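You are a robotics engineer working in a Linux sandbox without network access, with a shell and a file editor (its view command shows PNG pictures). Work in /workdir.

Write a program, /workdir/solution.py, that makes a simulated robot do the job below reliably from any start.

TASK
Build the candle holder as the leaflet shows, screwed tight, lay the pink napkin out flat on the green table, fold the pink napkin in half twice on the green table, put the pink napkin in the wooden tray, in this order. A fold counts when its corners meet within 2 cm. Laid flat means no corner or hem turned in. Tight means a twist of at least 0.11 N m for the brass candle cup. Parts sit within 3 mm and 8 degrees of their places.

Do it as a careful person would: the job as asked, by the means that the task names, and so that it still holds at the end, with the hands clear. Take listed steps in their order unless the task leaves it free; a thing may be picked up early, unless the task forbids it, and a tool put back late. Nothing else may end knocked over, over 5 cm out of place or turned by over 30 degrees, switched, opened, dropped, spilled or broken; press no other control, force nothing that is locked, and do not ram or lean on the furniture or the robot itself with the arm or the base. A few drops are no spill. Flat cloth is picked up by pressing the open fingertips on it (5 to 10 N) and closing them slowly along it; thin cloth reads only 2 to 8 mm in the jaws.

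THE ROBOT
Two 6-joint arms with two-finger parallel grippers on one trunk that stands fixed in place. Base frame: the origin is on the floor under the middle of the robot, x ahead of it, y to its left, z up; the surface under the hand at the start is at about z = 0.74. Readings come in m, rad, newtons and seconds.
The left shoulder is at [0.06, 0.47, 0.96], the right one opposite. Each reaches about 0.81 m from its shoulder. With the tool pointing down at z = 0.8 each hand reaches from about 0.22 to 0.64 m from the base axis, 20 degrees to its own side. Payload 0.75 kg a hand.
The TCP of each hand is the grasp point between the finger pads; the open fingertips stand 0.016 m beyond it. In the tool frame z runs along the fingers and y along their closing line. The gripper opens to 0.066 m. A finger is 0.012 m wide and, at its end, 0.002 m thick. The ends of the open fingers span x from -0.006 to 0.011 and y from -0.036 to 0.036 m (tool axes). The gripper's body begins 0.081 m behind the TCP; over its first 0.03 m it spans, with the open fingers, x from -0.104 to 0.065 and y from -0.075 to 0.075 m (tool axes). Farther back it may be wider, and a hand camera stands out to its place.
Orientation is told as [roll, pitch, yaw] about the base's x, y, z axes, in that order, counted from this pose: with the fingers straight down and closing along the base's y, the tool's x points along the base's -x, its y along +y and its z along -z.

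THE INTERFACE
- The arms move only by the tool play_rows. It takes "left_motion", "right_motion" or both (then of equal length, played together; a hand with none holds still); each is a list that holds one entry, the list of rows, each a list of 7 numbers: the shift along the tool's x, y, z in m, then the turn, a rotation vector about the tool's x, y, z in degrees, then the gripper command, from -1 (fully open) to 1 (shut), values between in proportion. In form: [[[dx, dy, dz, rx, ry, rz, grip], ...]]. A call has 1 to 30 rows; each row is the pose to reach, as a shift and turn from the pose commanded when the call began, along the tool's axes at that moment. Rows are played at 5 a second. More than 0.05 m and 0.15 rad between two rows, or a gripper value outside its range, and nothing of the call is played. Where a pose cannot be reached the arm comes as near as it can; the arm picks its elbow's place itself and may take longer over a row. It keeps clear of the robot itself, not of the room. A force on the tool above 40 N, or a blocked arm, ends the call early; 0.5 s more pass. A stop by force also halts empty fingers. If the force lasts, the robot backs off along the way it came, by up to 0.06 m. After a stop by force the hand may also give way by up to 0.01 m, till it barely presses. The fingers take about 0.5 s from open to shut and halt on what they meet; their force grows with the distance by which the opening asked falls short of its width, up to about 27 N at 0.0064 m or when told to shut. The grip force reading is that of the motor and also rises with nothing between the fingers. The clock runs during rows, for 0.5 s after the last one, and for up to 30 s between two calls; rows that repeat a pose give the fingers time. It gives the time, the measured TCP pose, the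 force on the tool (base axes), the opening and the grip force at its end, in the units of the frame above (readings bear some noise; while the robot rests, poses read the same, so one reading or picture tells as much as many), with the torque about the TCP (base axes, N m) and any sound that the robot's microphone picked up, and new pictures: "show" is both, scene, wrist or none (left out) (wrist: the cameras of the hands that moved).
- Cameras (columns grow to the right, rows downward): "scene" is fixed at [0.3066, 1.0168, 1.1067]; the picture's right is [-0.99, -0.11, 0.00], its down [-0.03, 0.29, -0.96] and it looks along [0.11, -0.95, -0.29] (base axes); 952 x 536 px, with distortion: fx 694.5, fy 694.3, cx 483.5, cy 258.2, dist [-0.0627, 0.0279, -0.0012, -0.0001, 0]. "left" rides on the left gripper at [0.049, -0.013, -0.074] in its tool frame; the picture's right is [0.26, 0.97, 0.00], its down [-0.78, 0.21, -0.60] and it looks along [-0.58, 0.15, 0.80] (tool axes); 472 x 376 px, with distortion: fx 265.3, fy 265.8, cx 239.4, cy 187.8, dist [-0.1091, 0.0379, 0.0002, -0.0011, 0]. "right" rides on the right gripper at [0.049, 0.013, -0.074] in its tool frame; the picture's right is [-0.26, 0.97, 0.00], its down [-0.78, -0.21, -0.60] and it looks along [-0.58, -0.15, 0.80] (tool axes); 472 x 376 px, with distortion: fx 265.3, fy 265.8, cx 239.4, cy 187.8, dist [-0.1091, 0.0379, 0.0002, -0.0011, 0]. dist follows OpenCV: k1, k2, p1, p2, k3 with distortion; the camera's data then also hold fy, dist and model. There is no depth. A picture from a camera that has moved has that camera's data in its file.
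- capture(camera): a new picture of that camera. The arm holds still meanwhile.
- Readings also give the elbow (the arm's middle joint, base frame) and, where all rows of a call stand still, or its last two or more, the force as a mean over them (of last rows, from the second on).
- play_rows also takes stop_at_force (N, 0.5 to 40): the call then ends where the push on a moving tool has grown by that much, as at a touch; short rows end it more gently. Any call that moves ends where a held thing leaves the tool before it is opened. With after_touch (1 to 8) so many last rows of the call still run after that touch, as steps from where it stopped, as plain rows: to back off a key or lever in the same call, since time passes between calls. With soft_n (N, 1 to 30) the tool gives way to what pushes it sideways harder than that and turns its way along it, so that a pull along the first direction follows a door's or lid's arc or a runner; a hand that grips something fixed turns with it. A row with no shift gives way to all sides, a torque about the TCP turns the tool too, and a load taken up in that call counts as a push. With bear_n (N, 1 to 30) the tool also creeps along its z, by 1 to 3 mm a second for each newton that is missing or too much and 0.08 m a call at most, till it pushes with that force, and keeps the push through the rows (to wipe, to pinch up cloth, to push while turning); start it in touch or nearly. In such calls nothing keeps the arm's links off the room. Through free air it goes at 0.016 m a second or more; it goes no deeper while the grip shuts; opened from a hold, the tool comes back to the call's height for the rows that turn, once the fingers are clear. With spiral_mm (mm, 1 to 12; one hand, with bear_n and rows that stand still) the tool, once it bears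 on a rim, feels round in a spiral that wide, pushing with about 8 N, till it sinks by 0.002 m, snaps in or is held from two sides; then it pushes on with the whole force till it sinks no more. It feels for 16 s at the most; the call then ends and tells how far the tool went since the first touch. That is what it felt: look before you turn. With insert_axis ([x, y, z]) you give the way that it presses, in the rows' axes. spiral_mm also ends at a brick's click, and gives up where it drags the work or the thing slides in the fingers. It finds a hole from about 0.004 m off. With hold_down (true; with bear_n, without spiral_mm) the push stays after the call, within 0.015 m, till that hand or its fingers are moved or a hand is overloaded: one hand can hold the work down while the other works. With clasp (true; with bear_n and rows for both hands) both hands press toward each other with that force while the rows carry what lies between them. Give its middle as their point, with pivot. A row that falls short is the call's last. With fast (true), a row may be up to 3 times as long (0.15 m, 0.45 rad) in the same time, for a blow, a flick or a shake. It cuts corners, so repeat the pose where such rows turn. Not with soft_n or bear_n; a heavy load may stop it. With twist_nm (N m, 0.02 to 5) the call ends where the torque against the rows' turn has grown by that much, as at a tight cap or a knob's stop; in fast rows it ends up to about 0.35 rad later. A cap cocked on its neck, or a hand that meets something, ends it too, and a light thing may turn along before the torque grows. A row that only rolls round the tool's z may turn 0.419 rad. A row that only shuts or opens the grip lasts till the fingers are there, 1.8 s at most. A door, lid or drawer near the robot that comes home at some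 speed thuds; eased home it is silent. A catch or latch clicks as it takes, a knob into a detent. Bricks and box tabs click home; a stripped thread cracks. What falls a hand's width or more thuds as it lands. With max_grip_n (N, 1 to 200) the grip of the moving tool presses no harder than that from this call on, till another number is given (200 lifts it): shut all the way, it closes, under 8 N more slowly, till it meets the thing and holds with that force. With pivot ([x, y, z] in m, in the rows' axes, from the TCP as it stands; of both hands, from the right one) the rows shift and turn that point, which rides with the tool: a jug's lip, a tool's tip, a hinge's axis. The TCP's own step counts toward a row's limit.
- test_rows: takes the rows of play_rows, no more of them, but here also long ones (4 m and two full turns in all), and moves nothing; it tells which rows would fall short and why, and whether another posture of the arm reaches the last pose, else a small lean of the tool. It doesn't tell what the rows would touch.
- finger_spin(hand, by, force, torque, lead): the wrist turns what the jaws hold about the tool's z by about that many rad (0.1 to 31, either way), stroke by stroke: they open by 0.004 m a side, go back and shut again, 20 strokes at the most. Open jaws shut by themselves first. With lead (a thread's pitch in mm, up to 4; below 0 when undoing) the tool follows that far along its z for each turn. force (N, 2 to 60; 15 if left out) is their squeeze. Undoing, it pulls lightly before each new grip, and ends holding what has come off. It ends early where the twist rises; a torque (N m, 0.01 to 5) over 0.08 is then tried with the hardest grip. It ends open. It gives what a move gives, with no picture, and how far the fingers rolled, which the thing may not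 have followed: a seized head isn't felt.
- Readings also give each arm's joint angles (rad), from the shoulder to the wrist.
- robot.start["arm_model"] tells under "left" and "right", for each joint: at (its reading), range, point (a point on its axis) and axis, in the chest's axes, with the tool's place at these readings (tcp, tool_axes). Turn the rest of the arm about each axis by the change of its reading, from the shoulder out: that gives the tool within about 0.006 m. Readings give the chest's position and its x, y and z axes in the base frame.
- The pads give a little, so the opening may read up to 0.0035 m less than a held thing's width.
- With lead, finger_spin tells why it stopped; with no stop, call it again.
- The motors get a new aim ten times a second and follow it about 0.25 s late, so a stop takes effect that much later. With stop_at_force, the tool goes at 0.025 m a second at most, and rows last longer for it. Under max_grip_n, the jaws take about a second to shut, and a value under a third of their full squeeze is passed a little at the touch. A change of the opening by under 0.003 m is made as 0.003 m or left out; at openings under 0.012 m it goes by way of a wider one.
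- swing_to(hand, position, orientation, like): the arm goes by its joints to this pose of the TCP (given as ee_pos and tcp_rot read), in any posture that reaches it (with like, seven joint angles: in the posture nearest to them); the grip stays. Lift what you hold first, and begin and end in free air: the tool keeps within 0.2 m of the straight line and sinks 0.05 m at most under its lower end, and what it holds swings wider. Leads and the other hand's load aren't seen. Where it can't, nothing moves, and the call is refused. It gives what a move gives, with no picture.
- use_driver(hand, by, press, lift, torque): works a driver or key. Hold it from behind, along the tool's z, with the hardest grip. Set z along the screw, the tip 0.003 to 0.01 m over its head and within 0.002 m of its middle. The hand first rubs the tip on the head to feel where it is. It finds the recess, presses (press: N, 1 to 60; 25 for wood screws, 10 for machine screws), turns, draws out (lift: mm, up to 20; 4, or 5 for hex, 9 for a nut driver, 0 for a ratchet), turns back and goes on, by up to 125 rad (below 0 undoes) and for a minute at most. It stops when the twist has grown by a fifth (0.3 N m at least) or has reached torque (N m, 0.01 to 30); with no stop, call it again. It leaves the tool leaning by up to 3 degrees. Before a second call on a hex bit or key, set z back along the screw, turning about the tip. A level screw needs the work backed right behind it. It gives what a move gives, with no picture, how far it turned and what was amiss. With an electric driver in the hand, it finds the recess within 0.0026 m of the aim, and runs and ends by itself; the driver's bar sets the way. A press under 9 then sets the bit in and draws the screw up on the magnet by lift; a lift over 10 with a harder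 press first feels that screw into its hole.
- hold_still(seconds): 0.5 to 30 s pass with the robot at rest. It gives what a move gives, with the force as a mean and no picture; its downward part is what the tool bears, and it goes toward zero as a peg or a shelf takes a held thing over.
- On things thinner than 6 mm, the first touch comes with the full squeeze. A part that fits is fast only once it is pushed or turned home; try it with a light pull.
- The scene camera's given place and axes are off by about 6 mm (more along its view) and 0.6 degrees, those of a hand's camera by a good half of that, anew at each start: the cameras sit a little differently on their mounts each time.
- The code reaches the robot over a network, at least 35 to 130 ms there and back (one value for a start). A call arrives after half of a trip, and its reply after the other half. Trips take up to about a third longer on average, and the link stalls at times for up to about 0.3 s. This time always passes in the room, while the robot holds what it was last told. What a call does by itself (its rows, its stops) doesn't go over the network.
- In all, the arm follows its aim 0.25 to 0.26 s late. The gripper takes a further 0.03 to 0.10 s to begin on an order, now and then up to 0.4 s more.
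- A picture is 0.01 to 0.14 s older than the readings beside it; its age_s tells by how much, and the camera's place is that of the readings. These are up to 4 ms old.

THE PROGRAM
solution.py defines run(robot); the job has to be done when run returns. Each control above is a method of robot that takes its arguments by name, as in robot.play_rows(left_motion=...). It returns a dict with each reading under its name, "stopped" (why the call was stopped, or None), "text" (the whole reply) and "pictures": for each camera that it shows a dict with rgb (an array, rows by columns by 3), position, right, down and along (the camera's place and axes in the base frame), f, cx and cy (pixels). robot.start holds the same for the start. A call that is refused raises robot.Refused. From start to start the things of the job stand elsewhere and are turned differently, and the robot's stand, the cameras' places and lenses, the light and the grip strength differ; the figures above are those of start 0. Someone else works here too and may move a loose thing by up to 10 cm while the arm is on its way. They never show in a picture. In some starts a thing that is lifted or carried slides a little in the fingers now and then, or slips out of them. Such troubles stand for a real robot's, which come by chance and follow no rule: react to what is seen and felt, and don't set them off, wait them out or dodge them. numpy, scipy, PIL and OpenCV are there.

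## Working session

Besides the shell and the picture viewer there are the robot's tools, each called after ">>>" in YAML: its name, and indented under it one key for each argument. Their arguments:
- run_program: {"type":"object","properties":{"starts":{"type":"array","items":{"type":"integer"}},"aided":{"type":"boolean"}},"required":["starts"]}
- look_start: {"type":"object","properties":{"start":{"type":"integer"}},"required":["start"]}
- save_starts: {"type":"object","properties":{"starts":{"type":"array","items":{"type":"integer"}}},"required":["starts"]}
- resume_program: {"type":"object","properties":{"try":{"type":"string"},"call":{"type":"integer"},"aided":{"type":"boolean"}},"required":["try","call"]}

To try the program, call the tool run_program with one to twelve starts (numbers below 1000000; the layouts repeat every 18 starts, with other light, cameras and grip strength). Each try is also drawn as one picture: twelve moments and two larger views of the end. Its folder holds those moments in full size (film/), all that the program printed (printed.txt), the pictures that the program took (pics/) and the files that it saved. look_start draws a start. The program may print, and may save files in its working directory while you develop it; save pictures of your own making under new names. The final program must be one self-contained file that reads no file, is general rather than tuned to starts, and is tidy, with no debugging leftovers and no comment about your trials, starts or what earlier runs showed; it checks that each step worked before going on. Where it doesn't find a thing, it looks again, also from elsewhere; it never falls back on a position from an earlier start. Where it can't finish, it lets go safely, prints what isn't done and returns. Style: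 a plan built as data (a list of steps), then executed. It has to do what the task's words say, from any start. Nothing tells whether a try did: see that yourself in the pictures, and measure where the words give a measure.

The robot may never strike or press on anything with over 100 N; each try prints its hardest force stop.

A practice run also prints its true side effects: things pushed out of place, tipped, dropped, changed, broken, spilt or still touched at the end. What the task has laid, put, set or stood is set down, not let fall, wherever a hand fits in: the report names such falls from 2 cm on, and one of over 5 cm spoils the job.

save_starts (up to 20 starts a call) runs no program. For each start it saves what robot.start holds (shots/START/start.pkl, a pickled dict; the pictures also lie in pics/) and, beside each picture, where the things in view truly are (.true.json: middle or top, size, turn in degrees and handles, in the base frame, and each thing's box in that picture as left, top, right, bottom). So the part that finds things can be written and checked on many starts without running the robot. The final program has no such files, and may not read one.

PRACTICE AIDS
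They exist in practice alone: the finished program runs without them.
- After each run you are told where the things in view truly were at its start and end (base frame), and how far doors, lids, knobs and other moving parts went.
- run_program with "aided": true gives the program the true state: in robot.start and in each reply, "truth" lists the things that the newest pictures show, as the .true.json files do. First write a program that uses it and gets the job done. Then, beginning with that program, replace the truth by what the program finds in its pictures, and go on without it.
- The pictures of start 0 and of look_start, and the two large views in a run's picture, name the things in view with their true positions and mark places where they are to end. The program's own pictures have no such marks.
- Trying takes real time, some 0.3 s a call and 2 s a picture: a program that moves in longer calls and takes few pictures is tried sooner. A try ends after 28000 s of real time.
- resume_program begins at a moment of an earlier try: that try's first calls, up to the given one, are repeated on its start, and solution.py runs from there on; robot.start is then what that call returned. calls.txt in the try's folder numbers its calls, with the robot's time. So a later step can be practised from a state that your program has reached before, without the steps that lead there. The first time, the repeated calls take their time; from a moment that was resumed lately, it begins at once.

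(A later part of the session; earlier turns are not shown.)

View /workdir/v/scenes0.png

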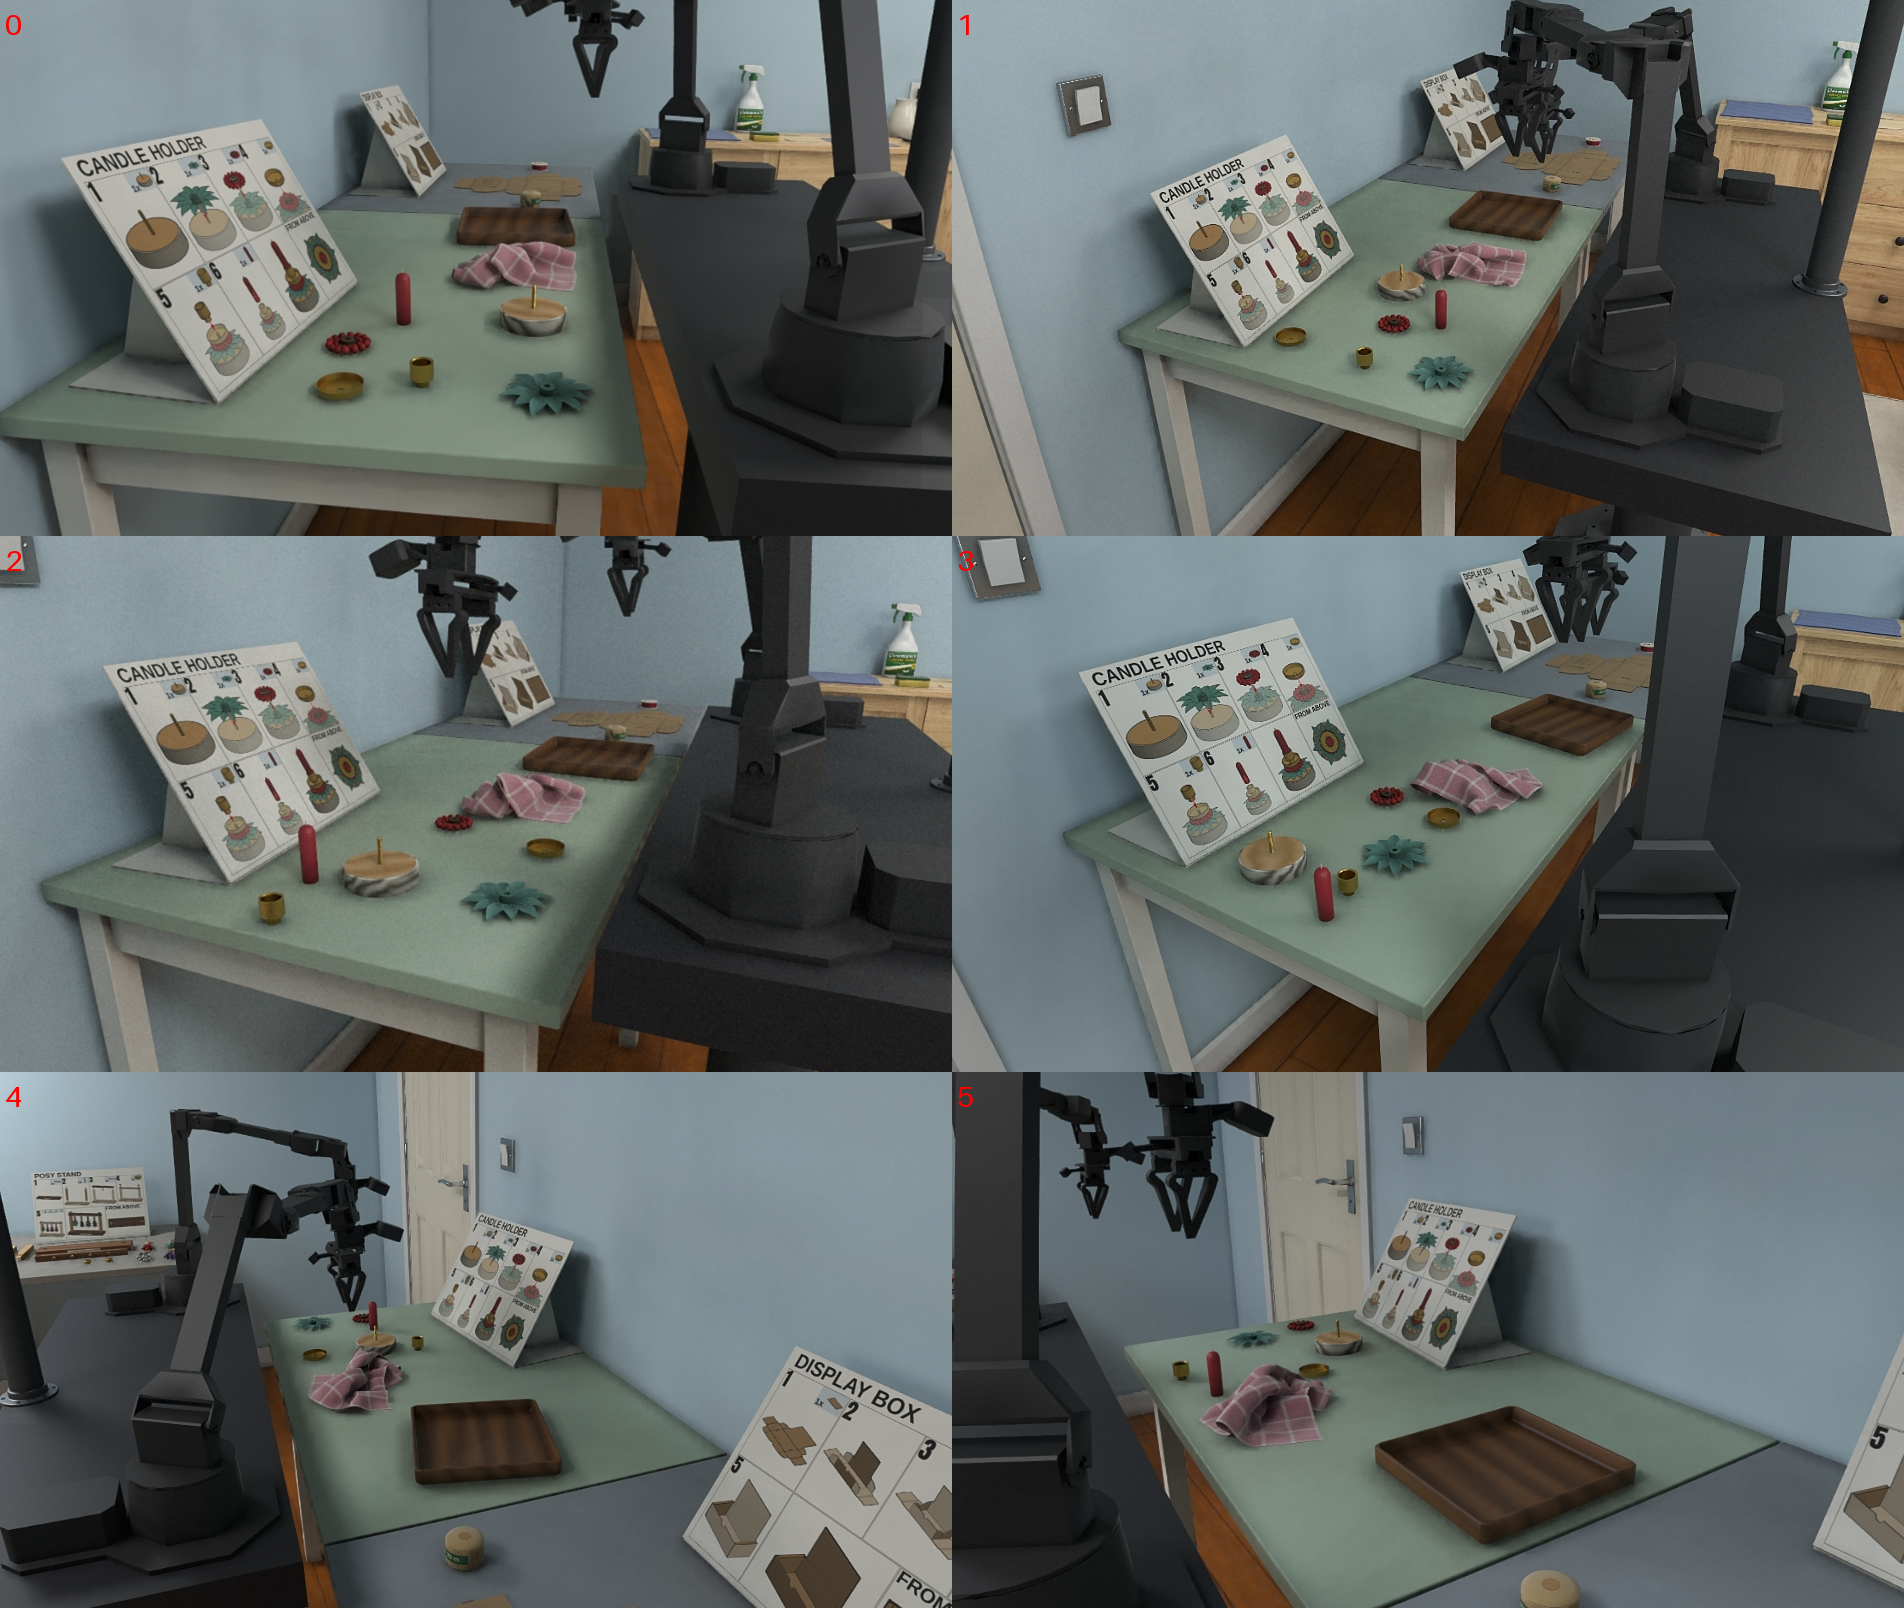

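View /workdir/v/scenes1.png

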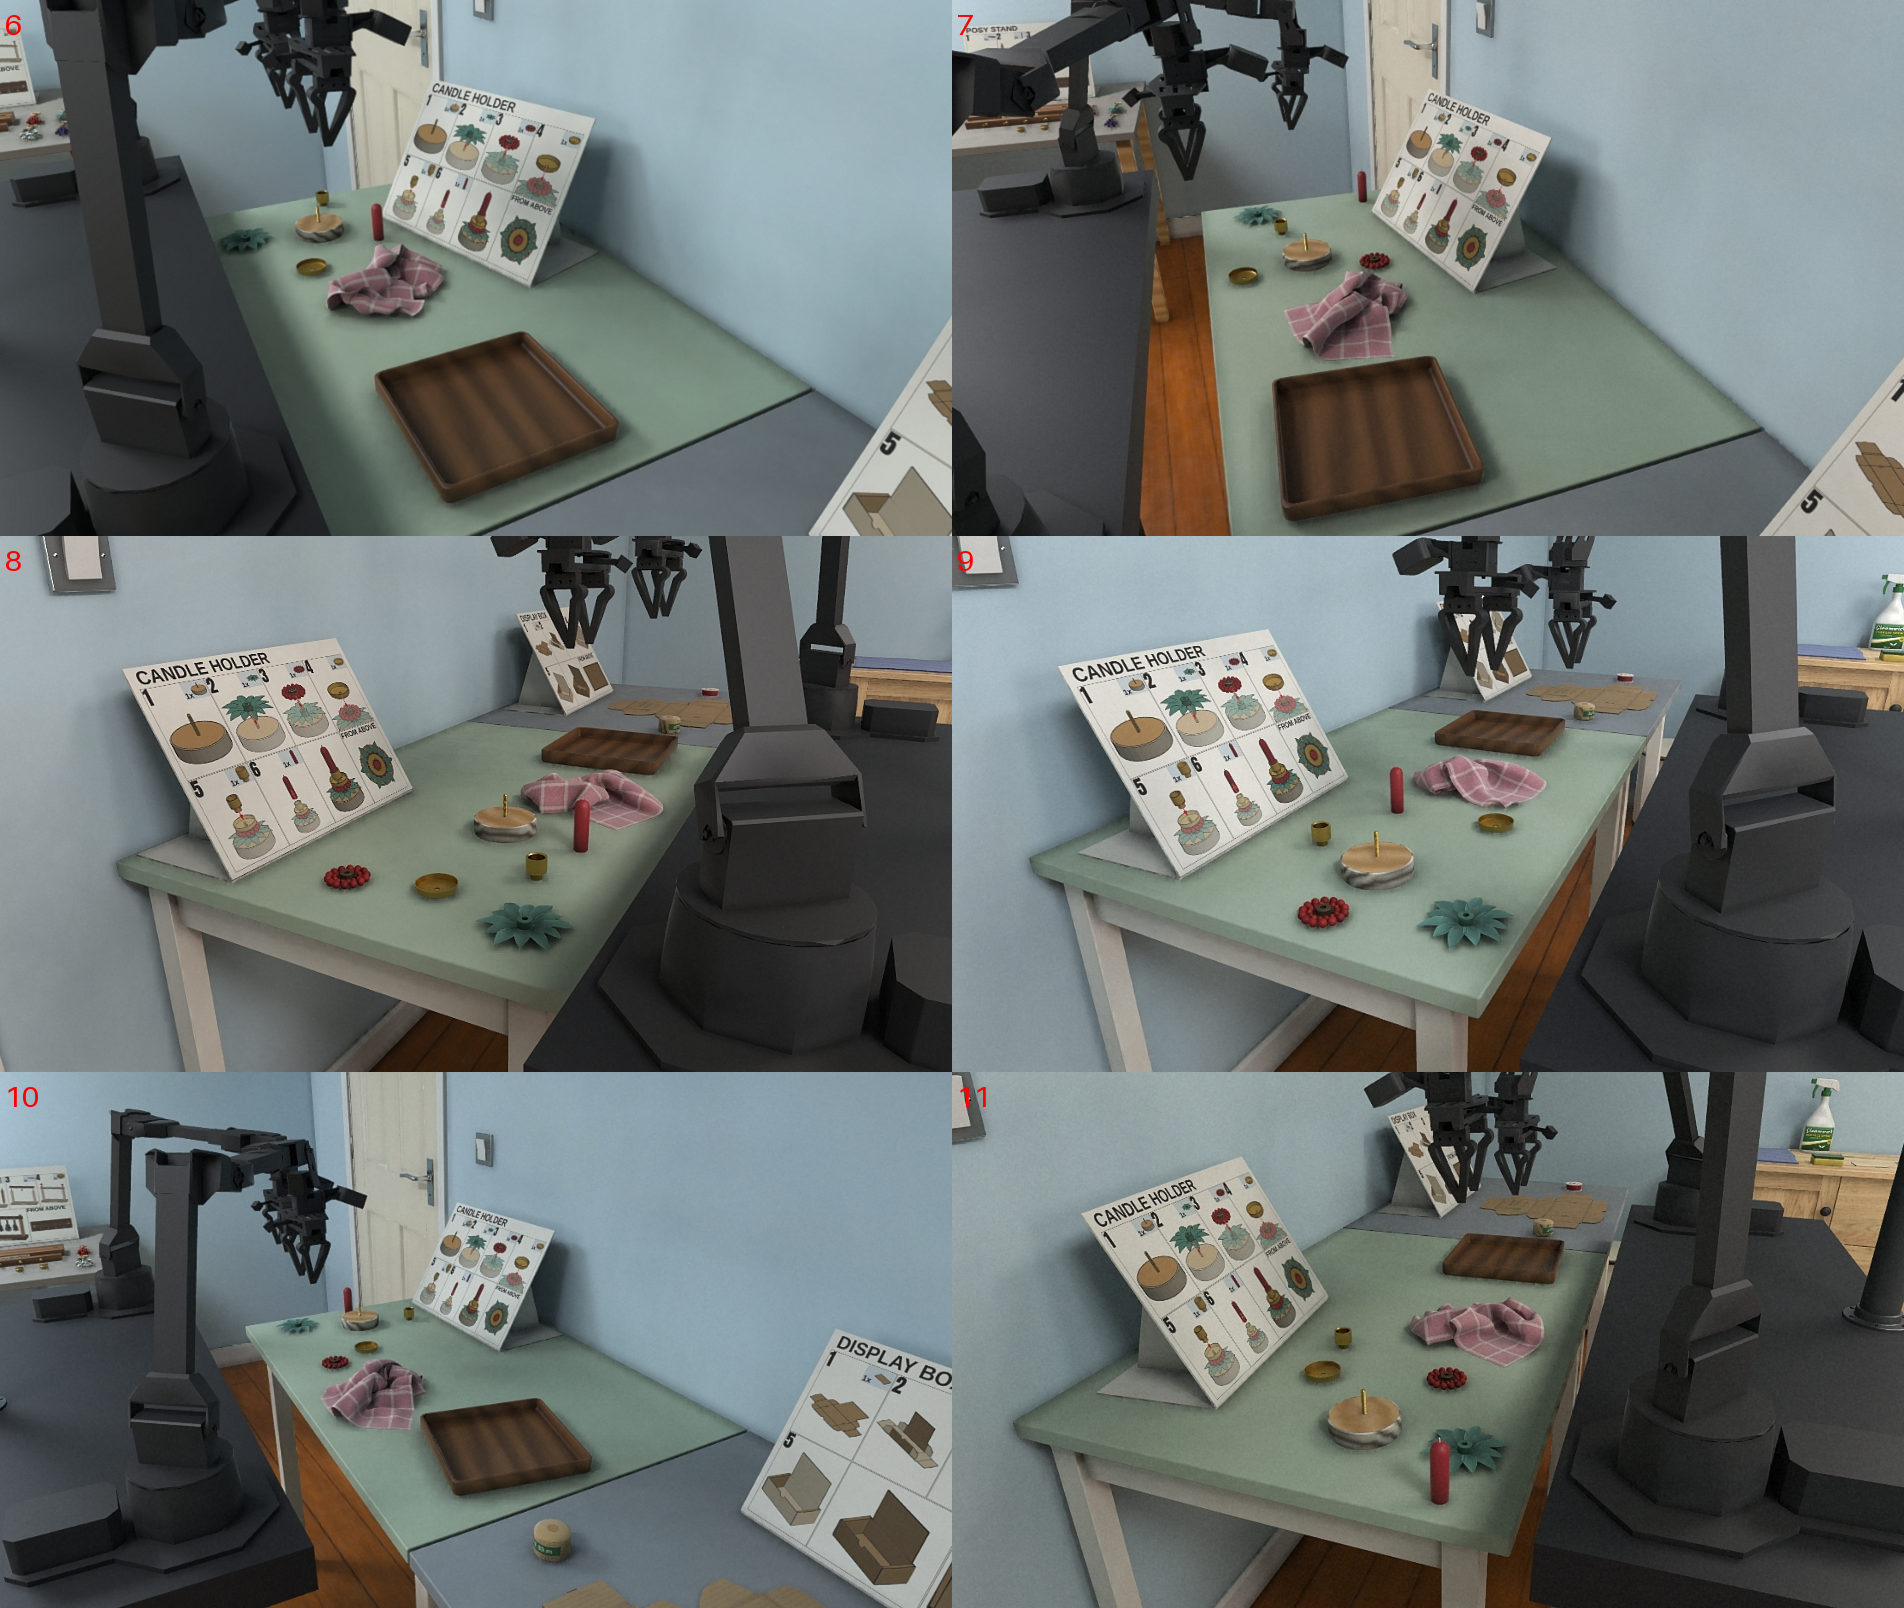

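View /workdir/v/scenes2.png

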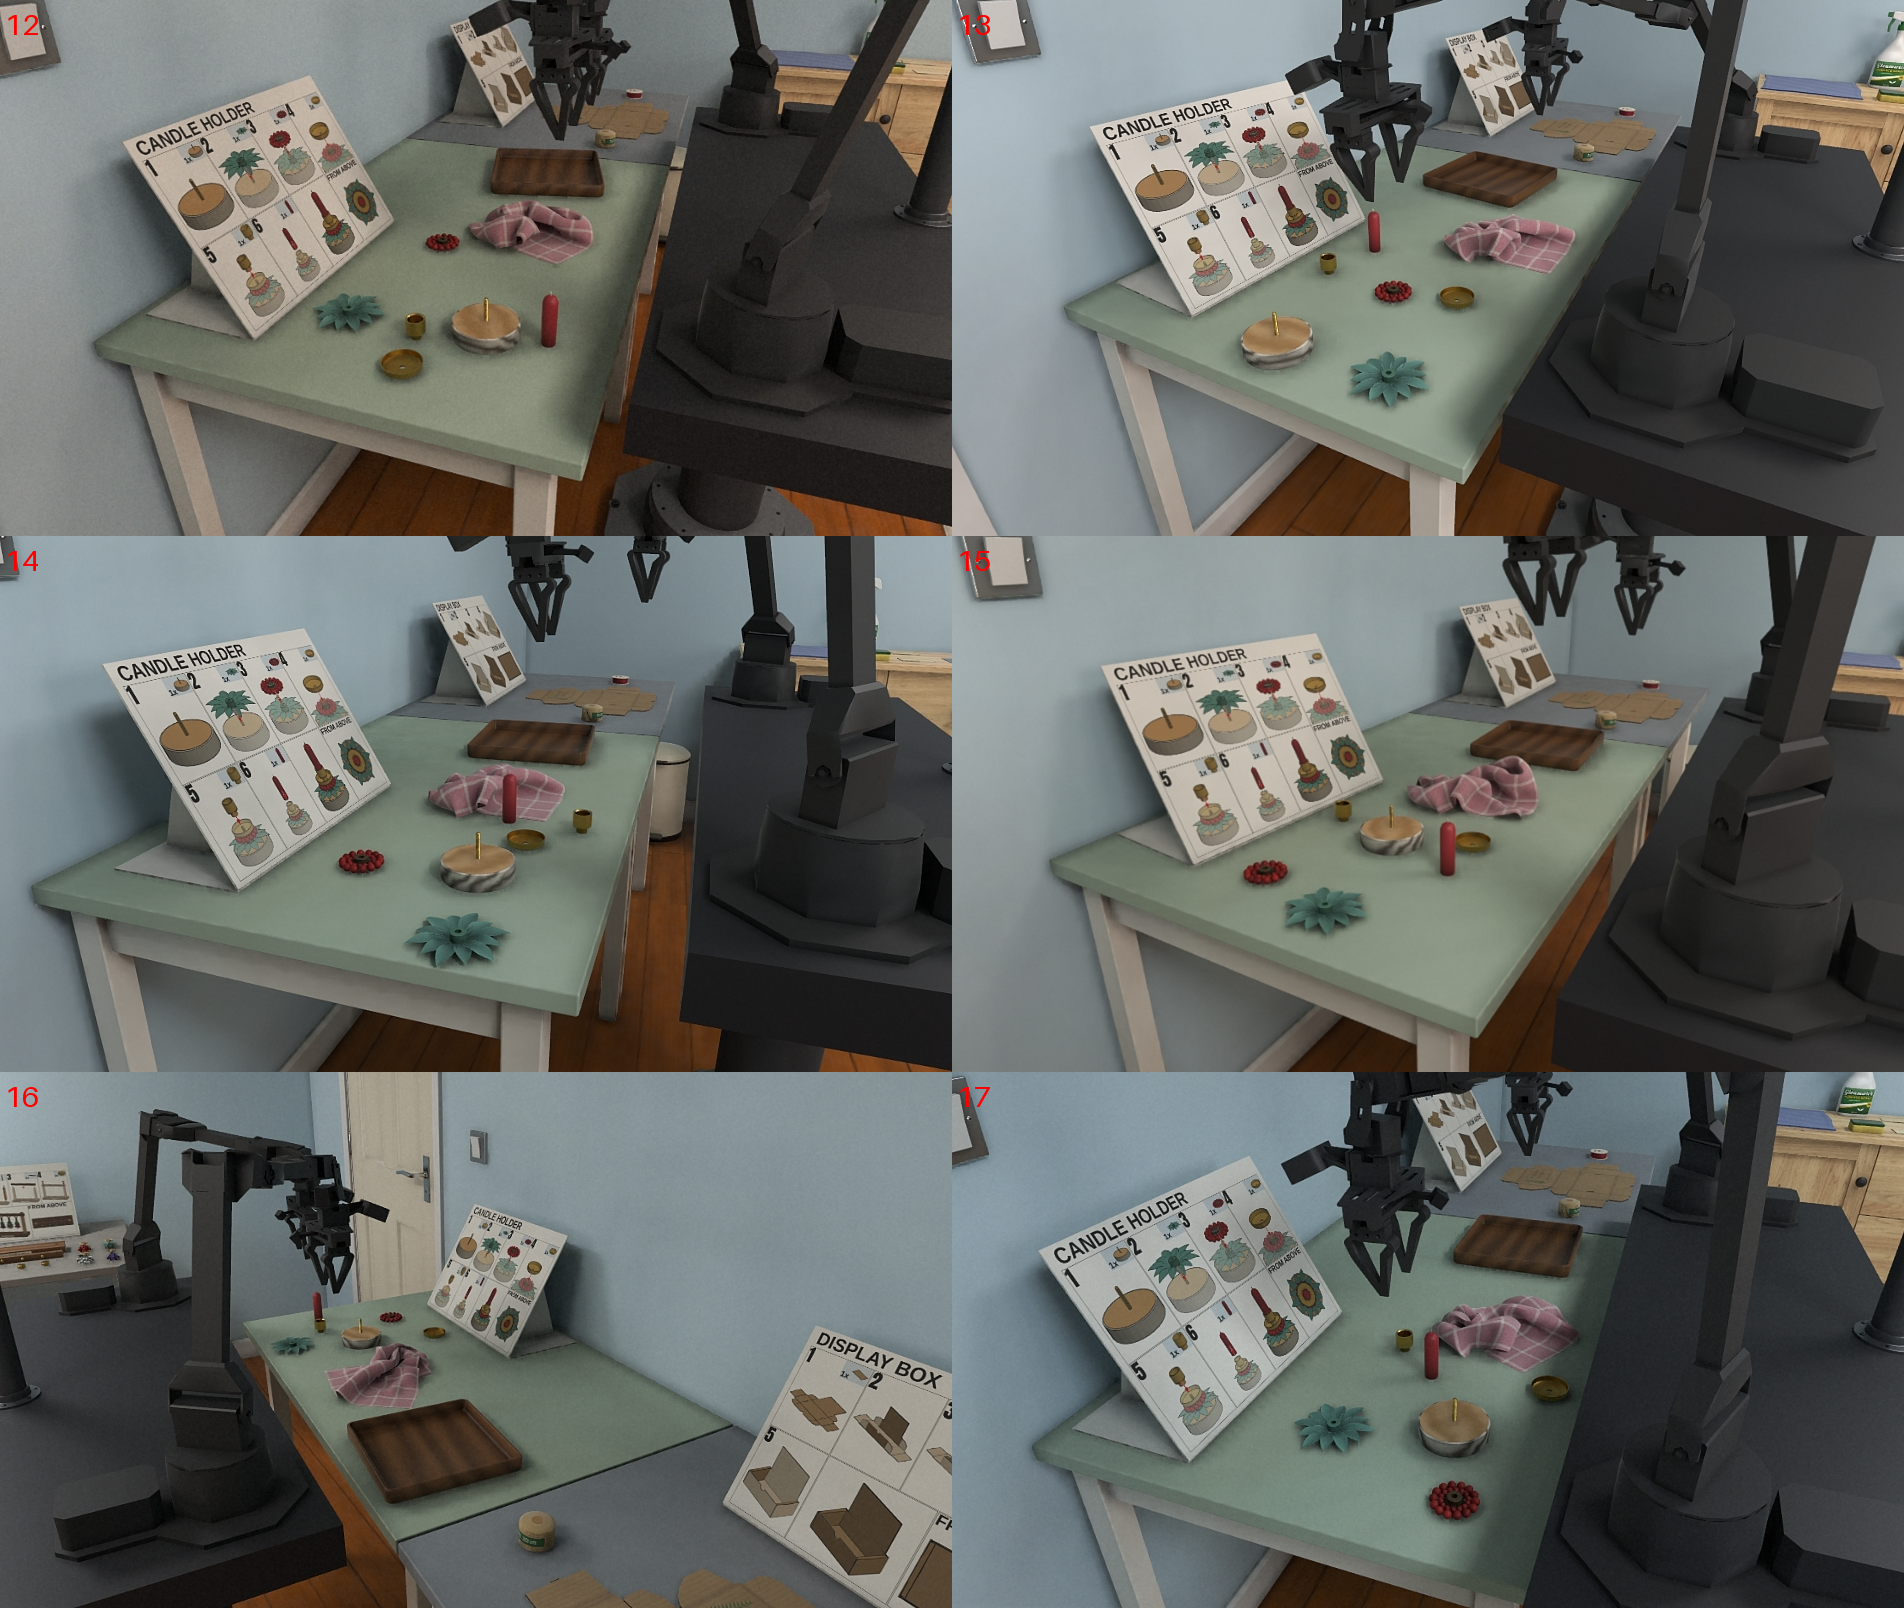

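```bash
cd /workdir; python3 -c "
import json
for i in range(18):
    seen={}
    for c in ['scene','left','right']:
        for t in json.load(open(f'shots/{i}/pics/000_{c}.true.json'))['things']:
            seen[(t['name'],'top' in t)]=t
    print('---',i)
    for k,t in seen.items():
        if 'napkin' in t['name']:
            print('  ',t['name'],t['centre'],t.get('top_z'),t.get('lies_open'))
        elif 'top' in t:
            if 'table' in t['name']: print('  ',t['name'],t['top'],t['size'],t['yaw'])
        else: print('  ',t['name'],t['centre'][:2],t['size'],t['yaw'])
"
```

```text
--- 0
   birch foot [0.34, 0.11] [0.094, 0.094, 0.059] 27.0
   teal leaf collar [0.314, 0.32] [0.112, 0.097, 0.012] -104.0
   red berry ring [0.574, 0.222] [0.059, 0.059, 0.012] -105.0
   brass drip dish [0.546, 0.342] [0.054, 0.054, 0.011] 35.0
   short red candle [0.521, 0.132] [0.021, 0.021, 0.075] -77.0
   brass candle cup [0.457, 0.314] [0.028, 0.028, 0.03] -61.0
   pink napkin [0.392, -0.111, 0.756] 0.804 0.33
   green table [0.555, -0.05, 0.74] [0.98, 0.66] -90.0
   wooden tray [0.403, -0.402] [0.235, 0.235, 0.028] -85.0
--- 1
   birch foot [0.542, 0.143] [0.094, 0.094, 0.059] 163.0
   teal leaf collar [0.351, 0.387] [0.112, 0.097, 0.012] -91.0
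   red berry ring [0.491, 0.278] [0.059, 0.059, 0.012] 121.0
   brass drip dish [0.634, 0.396] [0.054, 0.054, 0.011] -95.0
   short red candle [0.413, 0.245] [0.021, 0.021, 0.075] -22.0
   brass candle cup [0.474, 0.417] [0.028, 0.028, 0.03] -81.0
   pink napkin [0.471, -0.018, 0.754] 0.795 0.36
   green table [0.605, 0.0, 0.74] [0.98, 0.66] -90.0
   wooden tray [0.477, -0.329] [0.235, 0.235, 0.028] -88.0
--- 2
   birch foot [0.494, 0.38] [0.094, 0.094, 0.059] -92.0
   teal leaf collar [0.328, 0.376] [0.112, 0.097, 0.012] 147.0
   red berry ring [0.496, 0.157] [0.059, 0.059, 0.012] -157.0
   brass drip dish [0.332, 0.208] [0.054, 0.054, 0.011] -169.0
   short red candle [0.576, 0.413] [0.021, 0.021, 0.075] 138.0
   brass candle cup [0.549, 0.519] [0.028, 0.028, 0.03] 139.0
   pink napkin [0.437, 0.021, 0.758] 0.811 0.3
   green table [0.555, 0.05, 0.74] [0.98, 0.66] -90.0
   candle holder leaflet [0.77, 0.264] [0.42, 0.193, 0.265] -85.0
   wooden tray [0.39, -0.316] [0.235, 0.235, 0.028] -90.0
--- 3
   birch foot [0.587, 0.34] [0.094, 0.094, 0.059] -2.0
   teal leaf collar [0.454, 0.228] [0.112, 0.097, 0.012] -114.0
   red berry ring [0.567, 0.087] [0.059, 0.059, 0.012] 49.0
   brass drip dish [0.445, 0.102] [0.054, 0.054, 0.011] -145.0
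   short red candle [0.449, 0.388] [0.021, 0.021, 0.075] -85.0
   brass candle cup [0.457, 0.333] [0.028, 0.028, 0.03] 110.0
   pink napkin [0.46, -0.018, 0.759] 0.801 0.28
   green table [0.605, -0.05, 0.74] [0.98, 0.66] -90.0
   wooden tray [0.429, -0.394] [0.235, 0.235, 0.028] -101.0
--- 4
   birch foot [0.448, 0.24] [0.094, 0.094, 0.059] 80.0
   teal leaf collar [0.333, 0.472] [0.112, 0.097, 0.012] 74.0
   red berry ring [0.464, 0.46] [0.059, 0.059, 0.012] 24.0
   brass drip dish [0.306, 0.241] [0.054, 0.054, 0.011] 159.0
   short red candle [0.473, 0.379] [0.021, 0.021, 0.075] -174.0
   brass candle cup [0.539, 0.205] [0.028, 0.028, 0.03] -31.0
   pink napkin [0.377, 0.057, 0.755] 0.798 0.33
   green table [0.555, 0.05, 0.74] [0.98, 0.66] -90.0
   wooden tray [0.514, -0.271] [0.235, 0.235, 0.028] -104.0
   candle holder leaflet [0.766, 0.241] [0.42, 0.193, 0.265] -82.0
--- 5
   birch foot [0.624, 0.282] [0.094, 0.094, 0.059] 152.0
   teal leaf collar [0.5, 0.438] [0.112, 0.097, 0.012] -77.0
   red berry ring [0.62, 0.468] [0.059, 0.059, 0.012] -21.0
   brass drip dish [0.523, 0.169] [0.054, 0.054, 0.011] -74.0
   short red candle [0.349, 0.163] [0.021, 0.021, 0.075] 31.0
   brass candle cup [0.319, 0.274] [0.028, 0.028, 0.03] -46.0
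   pink napkin [0.407, 0.047, 0.757] 0.802 0.31
   green table [0.605, 0.05, 0.74] [0.98, 0.66] -90.0
--- 6
   birch foot [0.39, 0.253] [0.094, 0.094, 0.059] -79.0
   teal leaf collar [0.25, 0.284] [0.112, 0.097, 0.012] -81.0
   red berry ring [0.466, 0.056] [0.059, 0.059, 0.012] 14.0
   brass drip dish [0.333, 0.105] [0.054, 0.054, 0.011] -177.0
   short red candle [0.484, 0.171] [0.021, 0.021, 0.075] -26.0
   brass candle cup [0.436, 0.392] [0.028, 0.028, 0.03] 123.0
   pink napkin [0.427, -0.026, 0.758] 0.8 0.27
   green table [0.505, -0.05, 0.74] [0.98, 0.66] -90.0
   candle holder leaflet [0.677, 0.095] [0.42, 0.193, 0.265] -74.0
   wooden tray [0.431, -0.39] [0.235, 0.235, 0.028] -91.0
--- 7
   birch foot [0.457, 0.227] [0.094, 0.094, 0.059] 21.0
   teal leaf collar [0.386, 0.474] [0.112, 0.097, 0.012] -121.0
   red berry ring [0.578, 0.172] [0.059, 0.059, 0.012] 115.0
   brass drip dish [0.331, 0.192] [0.054, 0.054, 0.011] -72.0
   short red candle [0.632, 0.487] [0.021, 0.021, 0.075] 43.0
   brass candle cup [0.425, 0.367] [0.028, 0.028, 0.03] -97.0
   pink napkin [0.501, 0.007, 0.756] 0.799 0.32
   green table [0.605, 0.05, 0.74] [0.98, 0.66] -90.0
   candle holder leaflet [0.768, 0.224] [0.42, 0.193, 0.265] -79.0
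   wooden tray [0.449, -0.289] [0.235, 0.235, 0.028] -95.0
--- 8
   birch foot [0.457, 0.055] [0.094, 0.094, 0.059] -153.0
   teal leaf collar [0.311, 0.305] [0.112, 0.097, 0.012] -101.0
   red berry ring [0.562, 0.299] [0.059, 0.059, 0.012] 172.0
   brass drip dish [0.446, 0.27] [0.054, 0.054, 0.011] -42.0
   short red candle [0.33, 0.073] [0.021, 0.021, 0.075] 80.0
   brass candle cup [0.35, 0.183] [0.028, 0.028, 0.03] 28.0
   pink napkin [0.396, -0.125, 0.755] 0.787 0.36
   green table [0.555, -0.1, 0.74] [0.98, 0.66] -90.0
   wooden tray [0.446, -0.436] [0.235, 0.235, 0.028] -89.0
--- 9
   birch foot [0.479, 0.275] [0.094, 0.094, 0.059] -108.0
   teal leaf collar [0.327, 0.338] [0.112, 0.097, 0.012] 96.0
   red berry ring [0.481, 0.393] [0.059, 0.059, 0.012] 123.0
   brass drip dish [0.394, 0.071] [0.054, 0.054, 0.011] -84.0
   short red candle [0.558, 0.081] [0.021, 0.021, 0.075] 172.0
   brass candle cup [0.596, 0.234] [0.028, 0.028, 0.03] -175.0
   pink napkin [0.5, -0.087, 0.756] 0.8 0.36
   green table [0.605, -0.05, 0.74] [0.98, 0.66] -90.0
   wooden tray [0.56, -0.402] [0.235, 0.235, 0.028] -88.0
--- 10
   birch foot [0.574, 0.315] [0.094, 0.094, 0.059] -164.0
   teal leaf collar [0.431, 0.376] [0.112, 0.097, 0.012] 162.0
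   red berry ring [0.436, 0.103] [0.059, 0.059, 0.012] -8.0
   brass drip dish [0.527, 0.15] [0.054, 0.054, 0.011] 38.0
   short red candle [0.574, 0.402] [0.021, 0.021, 0.075] 102.0
   brass candle cup [0.698, 0.291] [0.028, 0.028, 0.03] -62.0
   pink napkin [0.468, -0.088, 0.756] 0.8 0.35
   green table [0.655, -0.05, 0.74] [0.98, 0.66] -90.0
   wooden tray [0.567, -0.385] [0.235, 0.235, 0.028] -102.0
--- 11
   birch foot [0.439, 0.361] [0.094, 0.094, 0.059] 174.0
   teal leaf collar [0.303, 0.368] [0.112, 0.097, 0.012] 88.0
   red berry ring [0.379, 0.206] [0.059, 0.059, 0.012] 72.0
   brass drip dish [0.559, 0.246] [0.054, 0.054, 0.011] 171.0
   short red candle [0.303, 0.463] [0.021, 0.021, 0.075] 33.0
   brass candle cup [0.573, 0.148] [0.028, 0.028, 0.03] 120.0
   pink napkin [0.395, 0.024, 0.756] 0.796 0.31
   green table [0.555, 0.0, 0.74] [0.98, 0.66] -90.0
   wooden tray [0.422, -0.355] [0.235, 0.235, 0.028] -86.0
--- 12
   birch foot [0.391, 0.404] [0.094, 0.094, 0.059] 174.0
   teal leaf collar [0.595, 0.418] [0.112, 0.097, 0.012] -109.0
   red berry ring [0.554, 0.164] [0.059, 0.059, 0.012] -48.0
   brass drip dish [0.466, 0.51] [0.054, 0.054, 0.011] -7.0
   short red candle [0.305, 0.396] [0.021, 0.021, 0.075] -42.0
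   brass candle cup [0.479, 0.439] [0.028, 0.028, 0.03] -90.0
   pink napkin [0.43, 0.069, 0.757] 0.794 0.3
   green table [0.555, 0.1, 0.74] [0.98, 0.66] -90.0
   wooden tray [0.467, -0.23] [0.235, 0.235, 0.028] -76.0
--- 13
   birch foot [0.528, 0.526] [0.094, 0.094, 0.059] -125.0
   teal leaf collar [0.362, 0.512] [0.112, 0.097, 0.012] 64.0
   red berry ring [0.465, 0.328] [0.059, 0.059, 0.012] 173.0
   brass drip dish [0.369, 0.298] [0.054, 0.054, 0.011] 163.0
   short red candle [0.575, 0.21] [0.021, 0.021, 0.075] -12.0
   brass candle cup [0.598, 0.317] [0.028, 0.028, 0.03] -51.0
   pink napkin [0.385, 0.081, 0.755] 0.794 0.36
   green table [0.555, 0.1, 0.74] [0.98, 0.66] -90.0
   wooden tray [0.528, -0.218] [0.235, 0.235, 0.028] -97.0
   candle holder leaflet [0.771, 0.312] [0.42, 0.193, 0.265] -94.0
--- 14
   birch foot [0.431, 0.345] [0.094, 0.094, 0.059] -77.0
   teal leaf collar [0.402, 0.498] [0.112, 0.097, 0.012] -152.0
   red berry ring [0.584, 0.364] [0.059, 0.059, 0.012] 172.0
   brass drip dish [0.399, 0.23] [0.054, 0.054, 0.011] 144.0
   short red candle [0.445, 0.155] [0.021, 0.021, 0.075] 35.0
   brass candle cup [0.333, 0.161] [0.028, 0.028, 0.03] -90.0
   pink napkin [0.505, 0.067, 0.755] 0.792 0.36
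   green table [0.605, 0.05, 0.74] [0.98, 0.66] -90.0
   candle holder leaflet [0.781, 0.272] [0.42, 0.193, 0.265] -90.0
--- 15
   birch foot [0.543, 0.26] [0.094, 0.094, 0.059] -11.0
   teal leaf collar [0.507, 0.468] [0.112, 0.097, 0.012] -109.0
   red berry ring [0.634, 0.433] [0.059, 0.059, 0.012] 33.0
   brass drip dish [0.431, 0.215] [0.054, 0.054, 0.011] -141.0
   short red candle [0.424, 0.308] [0.021, 0.021, 0.075] 31.0
   brass candle cup [0.656, 0.228] [0.028, 0.028, 0.03] 114.0
   pink napkin [0.522, 0.051, 0.76] 0.816 0.27
   green table [0.605, 0.05, 0.74] [0.98, 0.66] -90.0
--- 16
   birch foot [0.485, 0.17] [0.094, 0.094, 0.059] 164.0
   teal leaf collar [0.333, 0.221] [0.112, 0.097, 0.012] -95.0
   red berry ring [0.606, 0.28] [0.059, 0.059, 0.012] -107.0
   brass drip dish [0.656, 0.125] [0.054, 0.054, 0.011] 173.0
   short red candle [0.442, 0.367] [0.021, 0.021, 0.075] 166.0
   brass candle cup [0.421, 0.283] [0.028, 0.028, 0.03] 83.0
   pink napkin [0.468, -0.038, 0.753] 0.793 0.39
   green table [0.605, -0.05, 0.74] [0.98, 0.66] -90.0
   wooden tray [0.411, -0.364] [0.235, 0.235, 0.028] -94.0
--- 17
   birch foot [0.334, 0.289] [0.094, 0.094, 0.059] -1.0
   teal leaf collar [0.487, 0.332] [0.112, 0.097, 0.012] 11.0
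   red berry ring [0.294, 0.409] [0.059, 0.059, 0.012] 64.0
   brass drip dish [0.235, 0.15] [0.054, 0.054, 0.011] 19.0
   short red candle [0.409, 0.168] [0.021, 0.021, 0.075] 89.0
   brass candle cup [0.475, 0.11] [0.028, 0.028, 0.03] 158.0
   pink napkin [0.349, 0.013, 0.755] 0.791 0.34
   green table [0.505, 0.0, 0.74] [0.98, 0.66] -90.0
   candle holder leaflet [0.719, 0.246] [0.42, 0.193, 0.265] -90.0
   wooden tray [0.395, -0.352] [0.235, 0.235, 0.028] -88.0
```

```bash
cd /workdir; python3 -c "
from PIL import Image
import cv2, numpy as np
im=cv2.imread('shots/9/pics/000_scene.png')
src=np.float32([[107,131],[317,94],[398,238],[229,342]])
dst=np.float32([[0,0],[1260,0],[1260,900],[0,900]])
w=cv2.warpPerspective(im,cv2.getPerspectiveTransform(src,dst),(1260,900),flags=cv2.INTER_CUBIC)
cv2.imwrite('v/leaf.png',w)
c=im[200:430,330:630]
cv2.imwrite('v/parts.png',cv2.resize(c,None,fx=5,fy=5,interpolation=cv2.INTER_CUBIC))
"; python3 -c "
import json
for i in range(18):
    seen={}
    for c in ['scene','left','right']:
        for t in json.load(open(f'/workdir/shots/{i}/pics/000_{c}.true.json'))['things']:
            seen[(t['name'],'top' in t)]=t
    t=seen[('pink napkin',False)]
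    print(i,t['own_corners'])
    if i==2: print(seen.keys())
import pickle
for i in range(18):
    s=pickle.load(open(f'/workdir/shots/{i}/start.pkl','rb'))
    p=s['pictures']
    print(i,s['left_ee_pos'],s['left_tcp_rot'],s['right_ee_pos'],p['scene']['position'],p['scene']['f'],p['left']['f'],p['left']['rgb'].shape, s['arm_model']['left']['point'][1],s['chest position'])
"
```

```text
0 [[0.423, -0.071, 0.741], [0.474, -0.135, 0.748], [0.366, -0.219, 0.741], [0.285, -0.035, 0.742]]
1 [[0.505, 0.012, 0.741], [0.566, -0.045, 0.741], [0.505, -0.158, 0.741], [0.351, 0.044, 0.741]]
2 [[0.461, 0.062, 0.741], [0.519, 0.013, 0.741], [0.425, -0.079, 0.741], [0.335, 0.081, 0.742]]
dict_keys([('birch foot', False), ('teal leaf collar', False), ('red berry ring', False), ('brass drip dish', False), ('short red candle', False), ('brass candle cup', False), ('pink napkin', False), ('green table', True), ('wooden tray', True), ('candle holder leaflet', False), ('wooden tray', False)])
3 [[0.499, -0.012, 0.741], [0.526, -0.081, 0.753], [0.409, -0.156, 0.741], [0.419, 0.048, 0.741]]
4 [[0.406, 0.096, 0.741], [0.459, 0.038, 0.744], [0.405, -0.079, 0.741], [0.29, 0.142, 0.741]]
5 [[0.439, 0.079, 0.741], [0.494, 0.032, 0.754], [0.424, -0.095, 0.741], [0.311, 0.089, 0.74]]
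6 [[0.476, 0.001, 0.74], [0.49, -0.053, 0.752], [0.463, -0.104, 0.752], [0.35, 0.053, 0.741]]
7 [[0.537, 0.042, 0.741], [0.578, 0.01, 0.766], [0.527, -0.135, 0.741], [0.387, 0.06, 0.741]]
8 [[0.437, -0.086, 0.741], [0.496, -0.144, 0.756], [0.392, -0.232, 0.741], [0.307, -0.022, 0.741]]
9 [[0.547, -0.08, 0.741], [0.578, -0.128, 0.754], [0.5, -0.239, 0.741], [0.414, -0.015, 0.741]]
10 [[0.503, -0.055, 0.741], [0.55, -0.125, 0.741], [0.458, -0.247, 0.741], [0.368, -0.022, 0.741]]
11 [[0.436, 0.031, 0.741], [0.473, -0.026, 0.748], [0.392, -0.087, 0.741], [0.309, 0.135, 0.741]]
12 [[0.481, 0.059, 0.741], [0.511, 0.013, 0.747], [0.474, 0.011, 0.771], [0.35, 0.174, 0.744]]
13 [[0.416, 0.125, 0.741], [0.468, 0.048, 0.741], [0.415, -0.065, 0.741], [0.269, 0.148, 0.741]]
14 [[0.533, 0.104, 0.74], [0.593, 0.053, 0.745], [0.506, -0.049, 0.741], [0.392, 0.14, 0.741]]
15 [[0.564, 0.078, 0.74], [0.61, 0.03, 0.758], [0.578, 0.013, 0.758], [0.402, 0.091, 0.741]]
16 [[0.507, -0.007, 0.741], [0.555, -0.074, 0.741], [0.447, -0.2, 0.741], [0.356, 0.052, 0.741]]
17 [[0.394, 0.051, 0.74], [0.443, -0.022, 0.741], [0.331, -0.071, 0.741], [0.281, 0.114, 0.741]]
0 [0.2733, 0.0957, 1.0723] [0.019, 0.01, -0.002] [0.2604, -0.1267, 1.0723] [0.3066 1.0168 1.1067] 694.5 265.3 (376, 472, 3) [0.06, 0.47, 0.0] [-0.0001, -0.0001, 0.9603]
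1 [0.2983, 0.1919, 1.0817] [0.016, 0.012, -0.003] [0.336, -0.1058, 0.9883] [-0.0177  1.249   1.3601] 694.5 265.3 (376, 472, 3) [0.06, 0.47, 0.0] [-0.0001, -0.0, 0.96]
2 [0.4101, 0.3174, 1.0076] [0.009, 0.019, -0.002] [0.2822, -0.057, 1.0706] [0.0876 1.0314 1.0895] 660.8 265.3 (376, 472, 3) [0.06, 0.47, 0.0] [0.0001, 0.0001, 0.9599]
3 [0.2608, 0.128, 1.0811] [0.019, 0.011, -0.001] [0.3222, -0.1448, 1.0176] [0.0259 0.8438 1.2347] 605.7 265.3 (376, 472, 3) [0.06, 0.47, 0.0] [-0.0, 0.0, 0.96]
4 [0.4037, 0.3638, 0.9885] [0.007, 0.019, -0.002] [0.3504, -0.0217, 0.9536] [ 0.139  -1.2631  1.3371] 694.5 265.3 (376, 472, 3) [0.06, 0.47, 0.0] [0.0001, -0.0001, 0.9599]
5 [0.2722, 0.76, 0.9979] [-0.012, 0.009, 0.002] [0.2785, -0.0754, 1.0518] [ 0.0862 -0.9313  1.1468] 694.5 265.3 (376, 472, 3) [0.06, 0.47, 0.0] [0.0001, 0.0, 0.9599]
6 [0.3273, 0.1357, 1.0568] [0.016, 0.014, -0.003] [0.31, -0.1709, 1.0784] [ 0.0981 -1.0008  1.321 ] 688.6 265.3 (376, 472, 3) [0.06, 0.47, 0.0] [-0.0002, -0.0001, 0.9602]
7 [0.4649, 0.3511, 0.9908] [0.007, 0.019, -0.002] [0.2807, -0.0677, 1.0627] [ 0.3137 -0.9187  1.3301] 648.9 265.3 (376, 472, 3) [0.06, 0.47, 0.0] [-0.0002, 0.0, 0.9602]
8 [0.3422, 0.0867, 1.0405] [0.018, 0.014, -0.004] [0.306, -0.1772, 1.0592] [0.0559 0.8969 1.1114] 667.0 265.3 (376, 472, 3) [0.06, 0.47, 0.0] [-0.0001, -0.0, 0.9601]
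9 [0.3714, 0.1904, 1.0111] [0.014, 0.016, -0.005] [0.3392, -0.0952, 0.978] [0.0951 0.8994 1.1267] 634.6 265.3 (376, 472, 3) [0.06, 0.47, 0.0] [0.0001, 0.0001, 0.96]
10 [0.3708, 0.1929, 1.0086] [0.014, 0.016, 0.0] [0.3305, -0.1227, 1.0266] [ 0.0158 -1.2723  1.3527] 694.5 265.3 (376, 472, 3) [0.06, 0.47, 0.0] [-0.0001, -0.0002, 0.9601]
11 [0.3491, 0.2302, 1.0364] [0.012, 0.017, -0.004] [0.3448, -0.0719, 0.9814] [0.1217 1.012  1.2086] 662.5 265.3 (376, 472, 3) [0.06, 0.47, 0.0] [0.0001, 0.0, 0.9599]
12 [0.3099, 0.3455, 1.0338] [0.009, 0.016, -0.002] [0.3471, -0.0547, 0.9753] [0.1492 1.1092 1.2472] 652.7 265.3 (376, 472, 3) [0.06, 0.47, 0.0] [0.0001, 0.0, 0.9603]
13 [0.4053, 0.4447, 0.9789] [0.0, 0.021, 0.002] [0.3511, -0.0083, 0.9874] [0.0352 1.0177 1.2266] 598.5 265.3 (376, 472, 3) [0.06, 0.47, 0.0] [-0.0001, -0.0001, 0.9601]
14 [0.3867, 0.2252, 1.0361] [0.012, 0.017, -0.002] [0.2854, -0.0381, 1.0737] [0.1936 1.077  1.1233] 675.5 265.3 (376, 472, 3) [0.06, 0.47, 0.0] [0.0002, 0.0, 0.9601]
15 [0.3245, 0.2639, 1.0866] [0.011, 0.014, -0.002] [0.2837, -0.0485, 1.0517] [0.0616 0.992  1.1465] 638.1 265.3 (376, 472, 3) [0.06, 0.47, 0.0] [-0.0001, 0.0001, 0.9603]
16 [0.3709, 0.1918, 0.9809] [0.014, 0.016, -0.002] [0.3278, -0.1311, 0.9994] [-0.0239 -1.2959  1.3639] 694.5 265.3 (376, 472, 3) [0.06, 0.47, 0.0] [0.0, 0.0, 0.96]
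17 [0.3975, 0.3251, 0.9833] [0.007, 0.017, -0.001] [0.3385, -0.0966, 1.036] [0.1221 0.9583 1.2992] 668.4 265.3 (376, 472, 3) [0.06, 0.47, 0.0] [-0.0001, 0.0001, 0.96]
```

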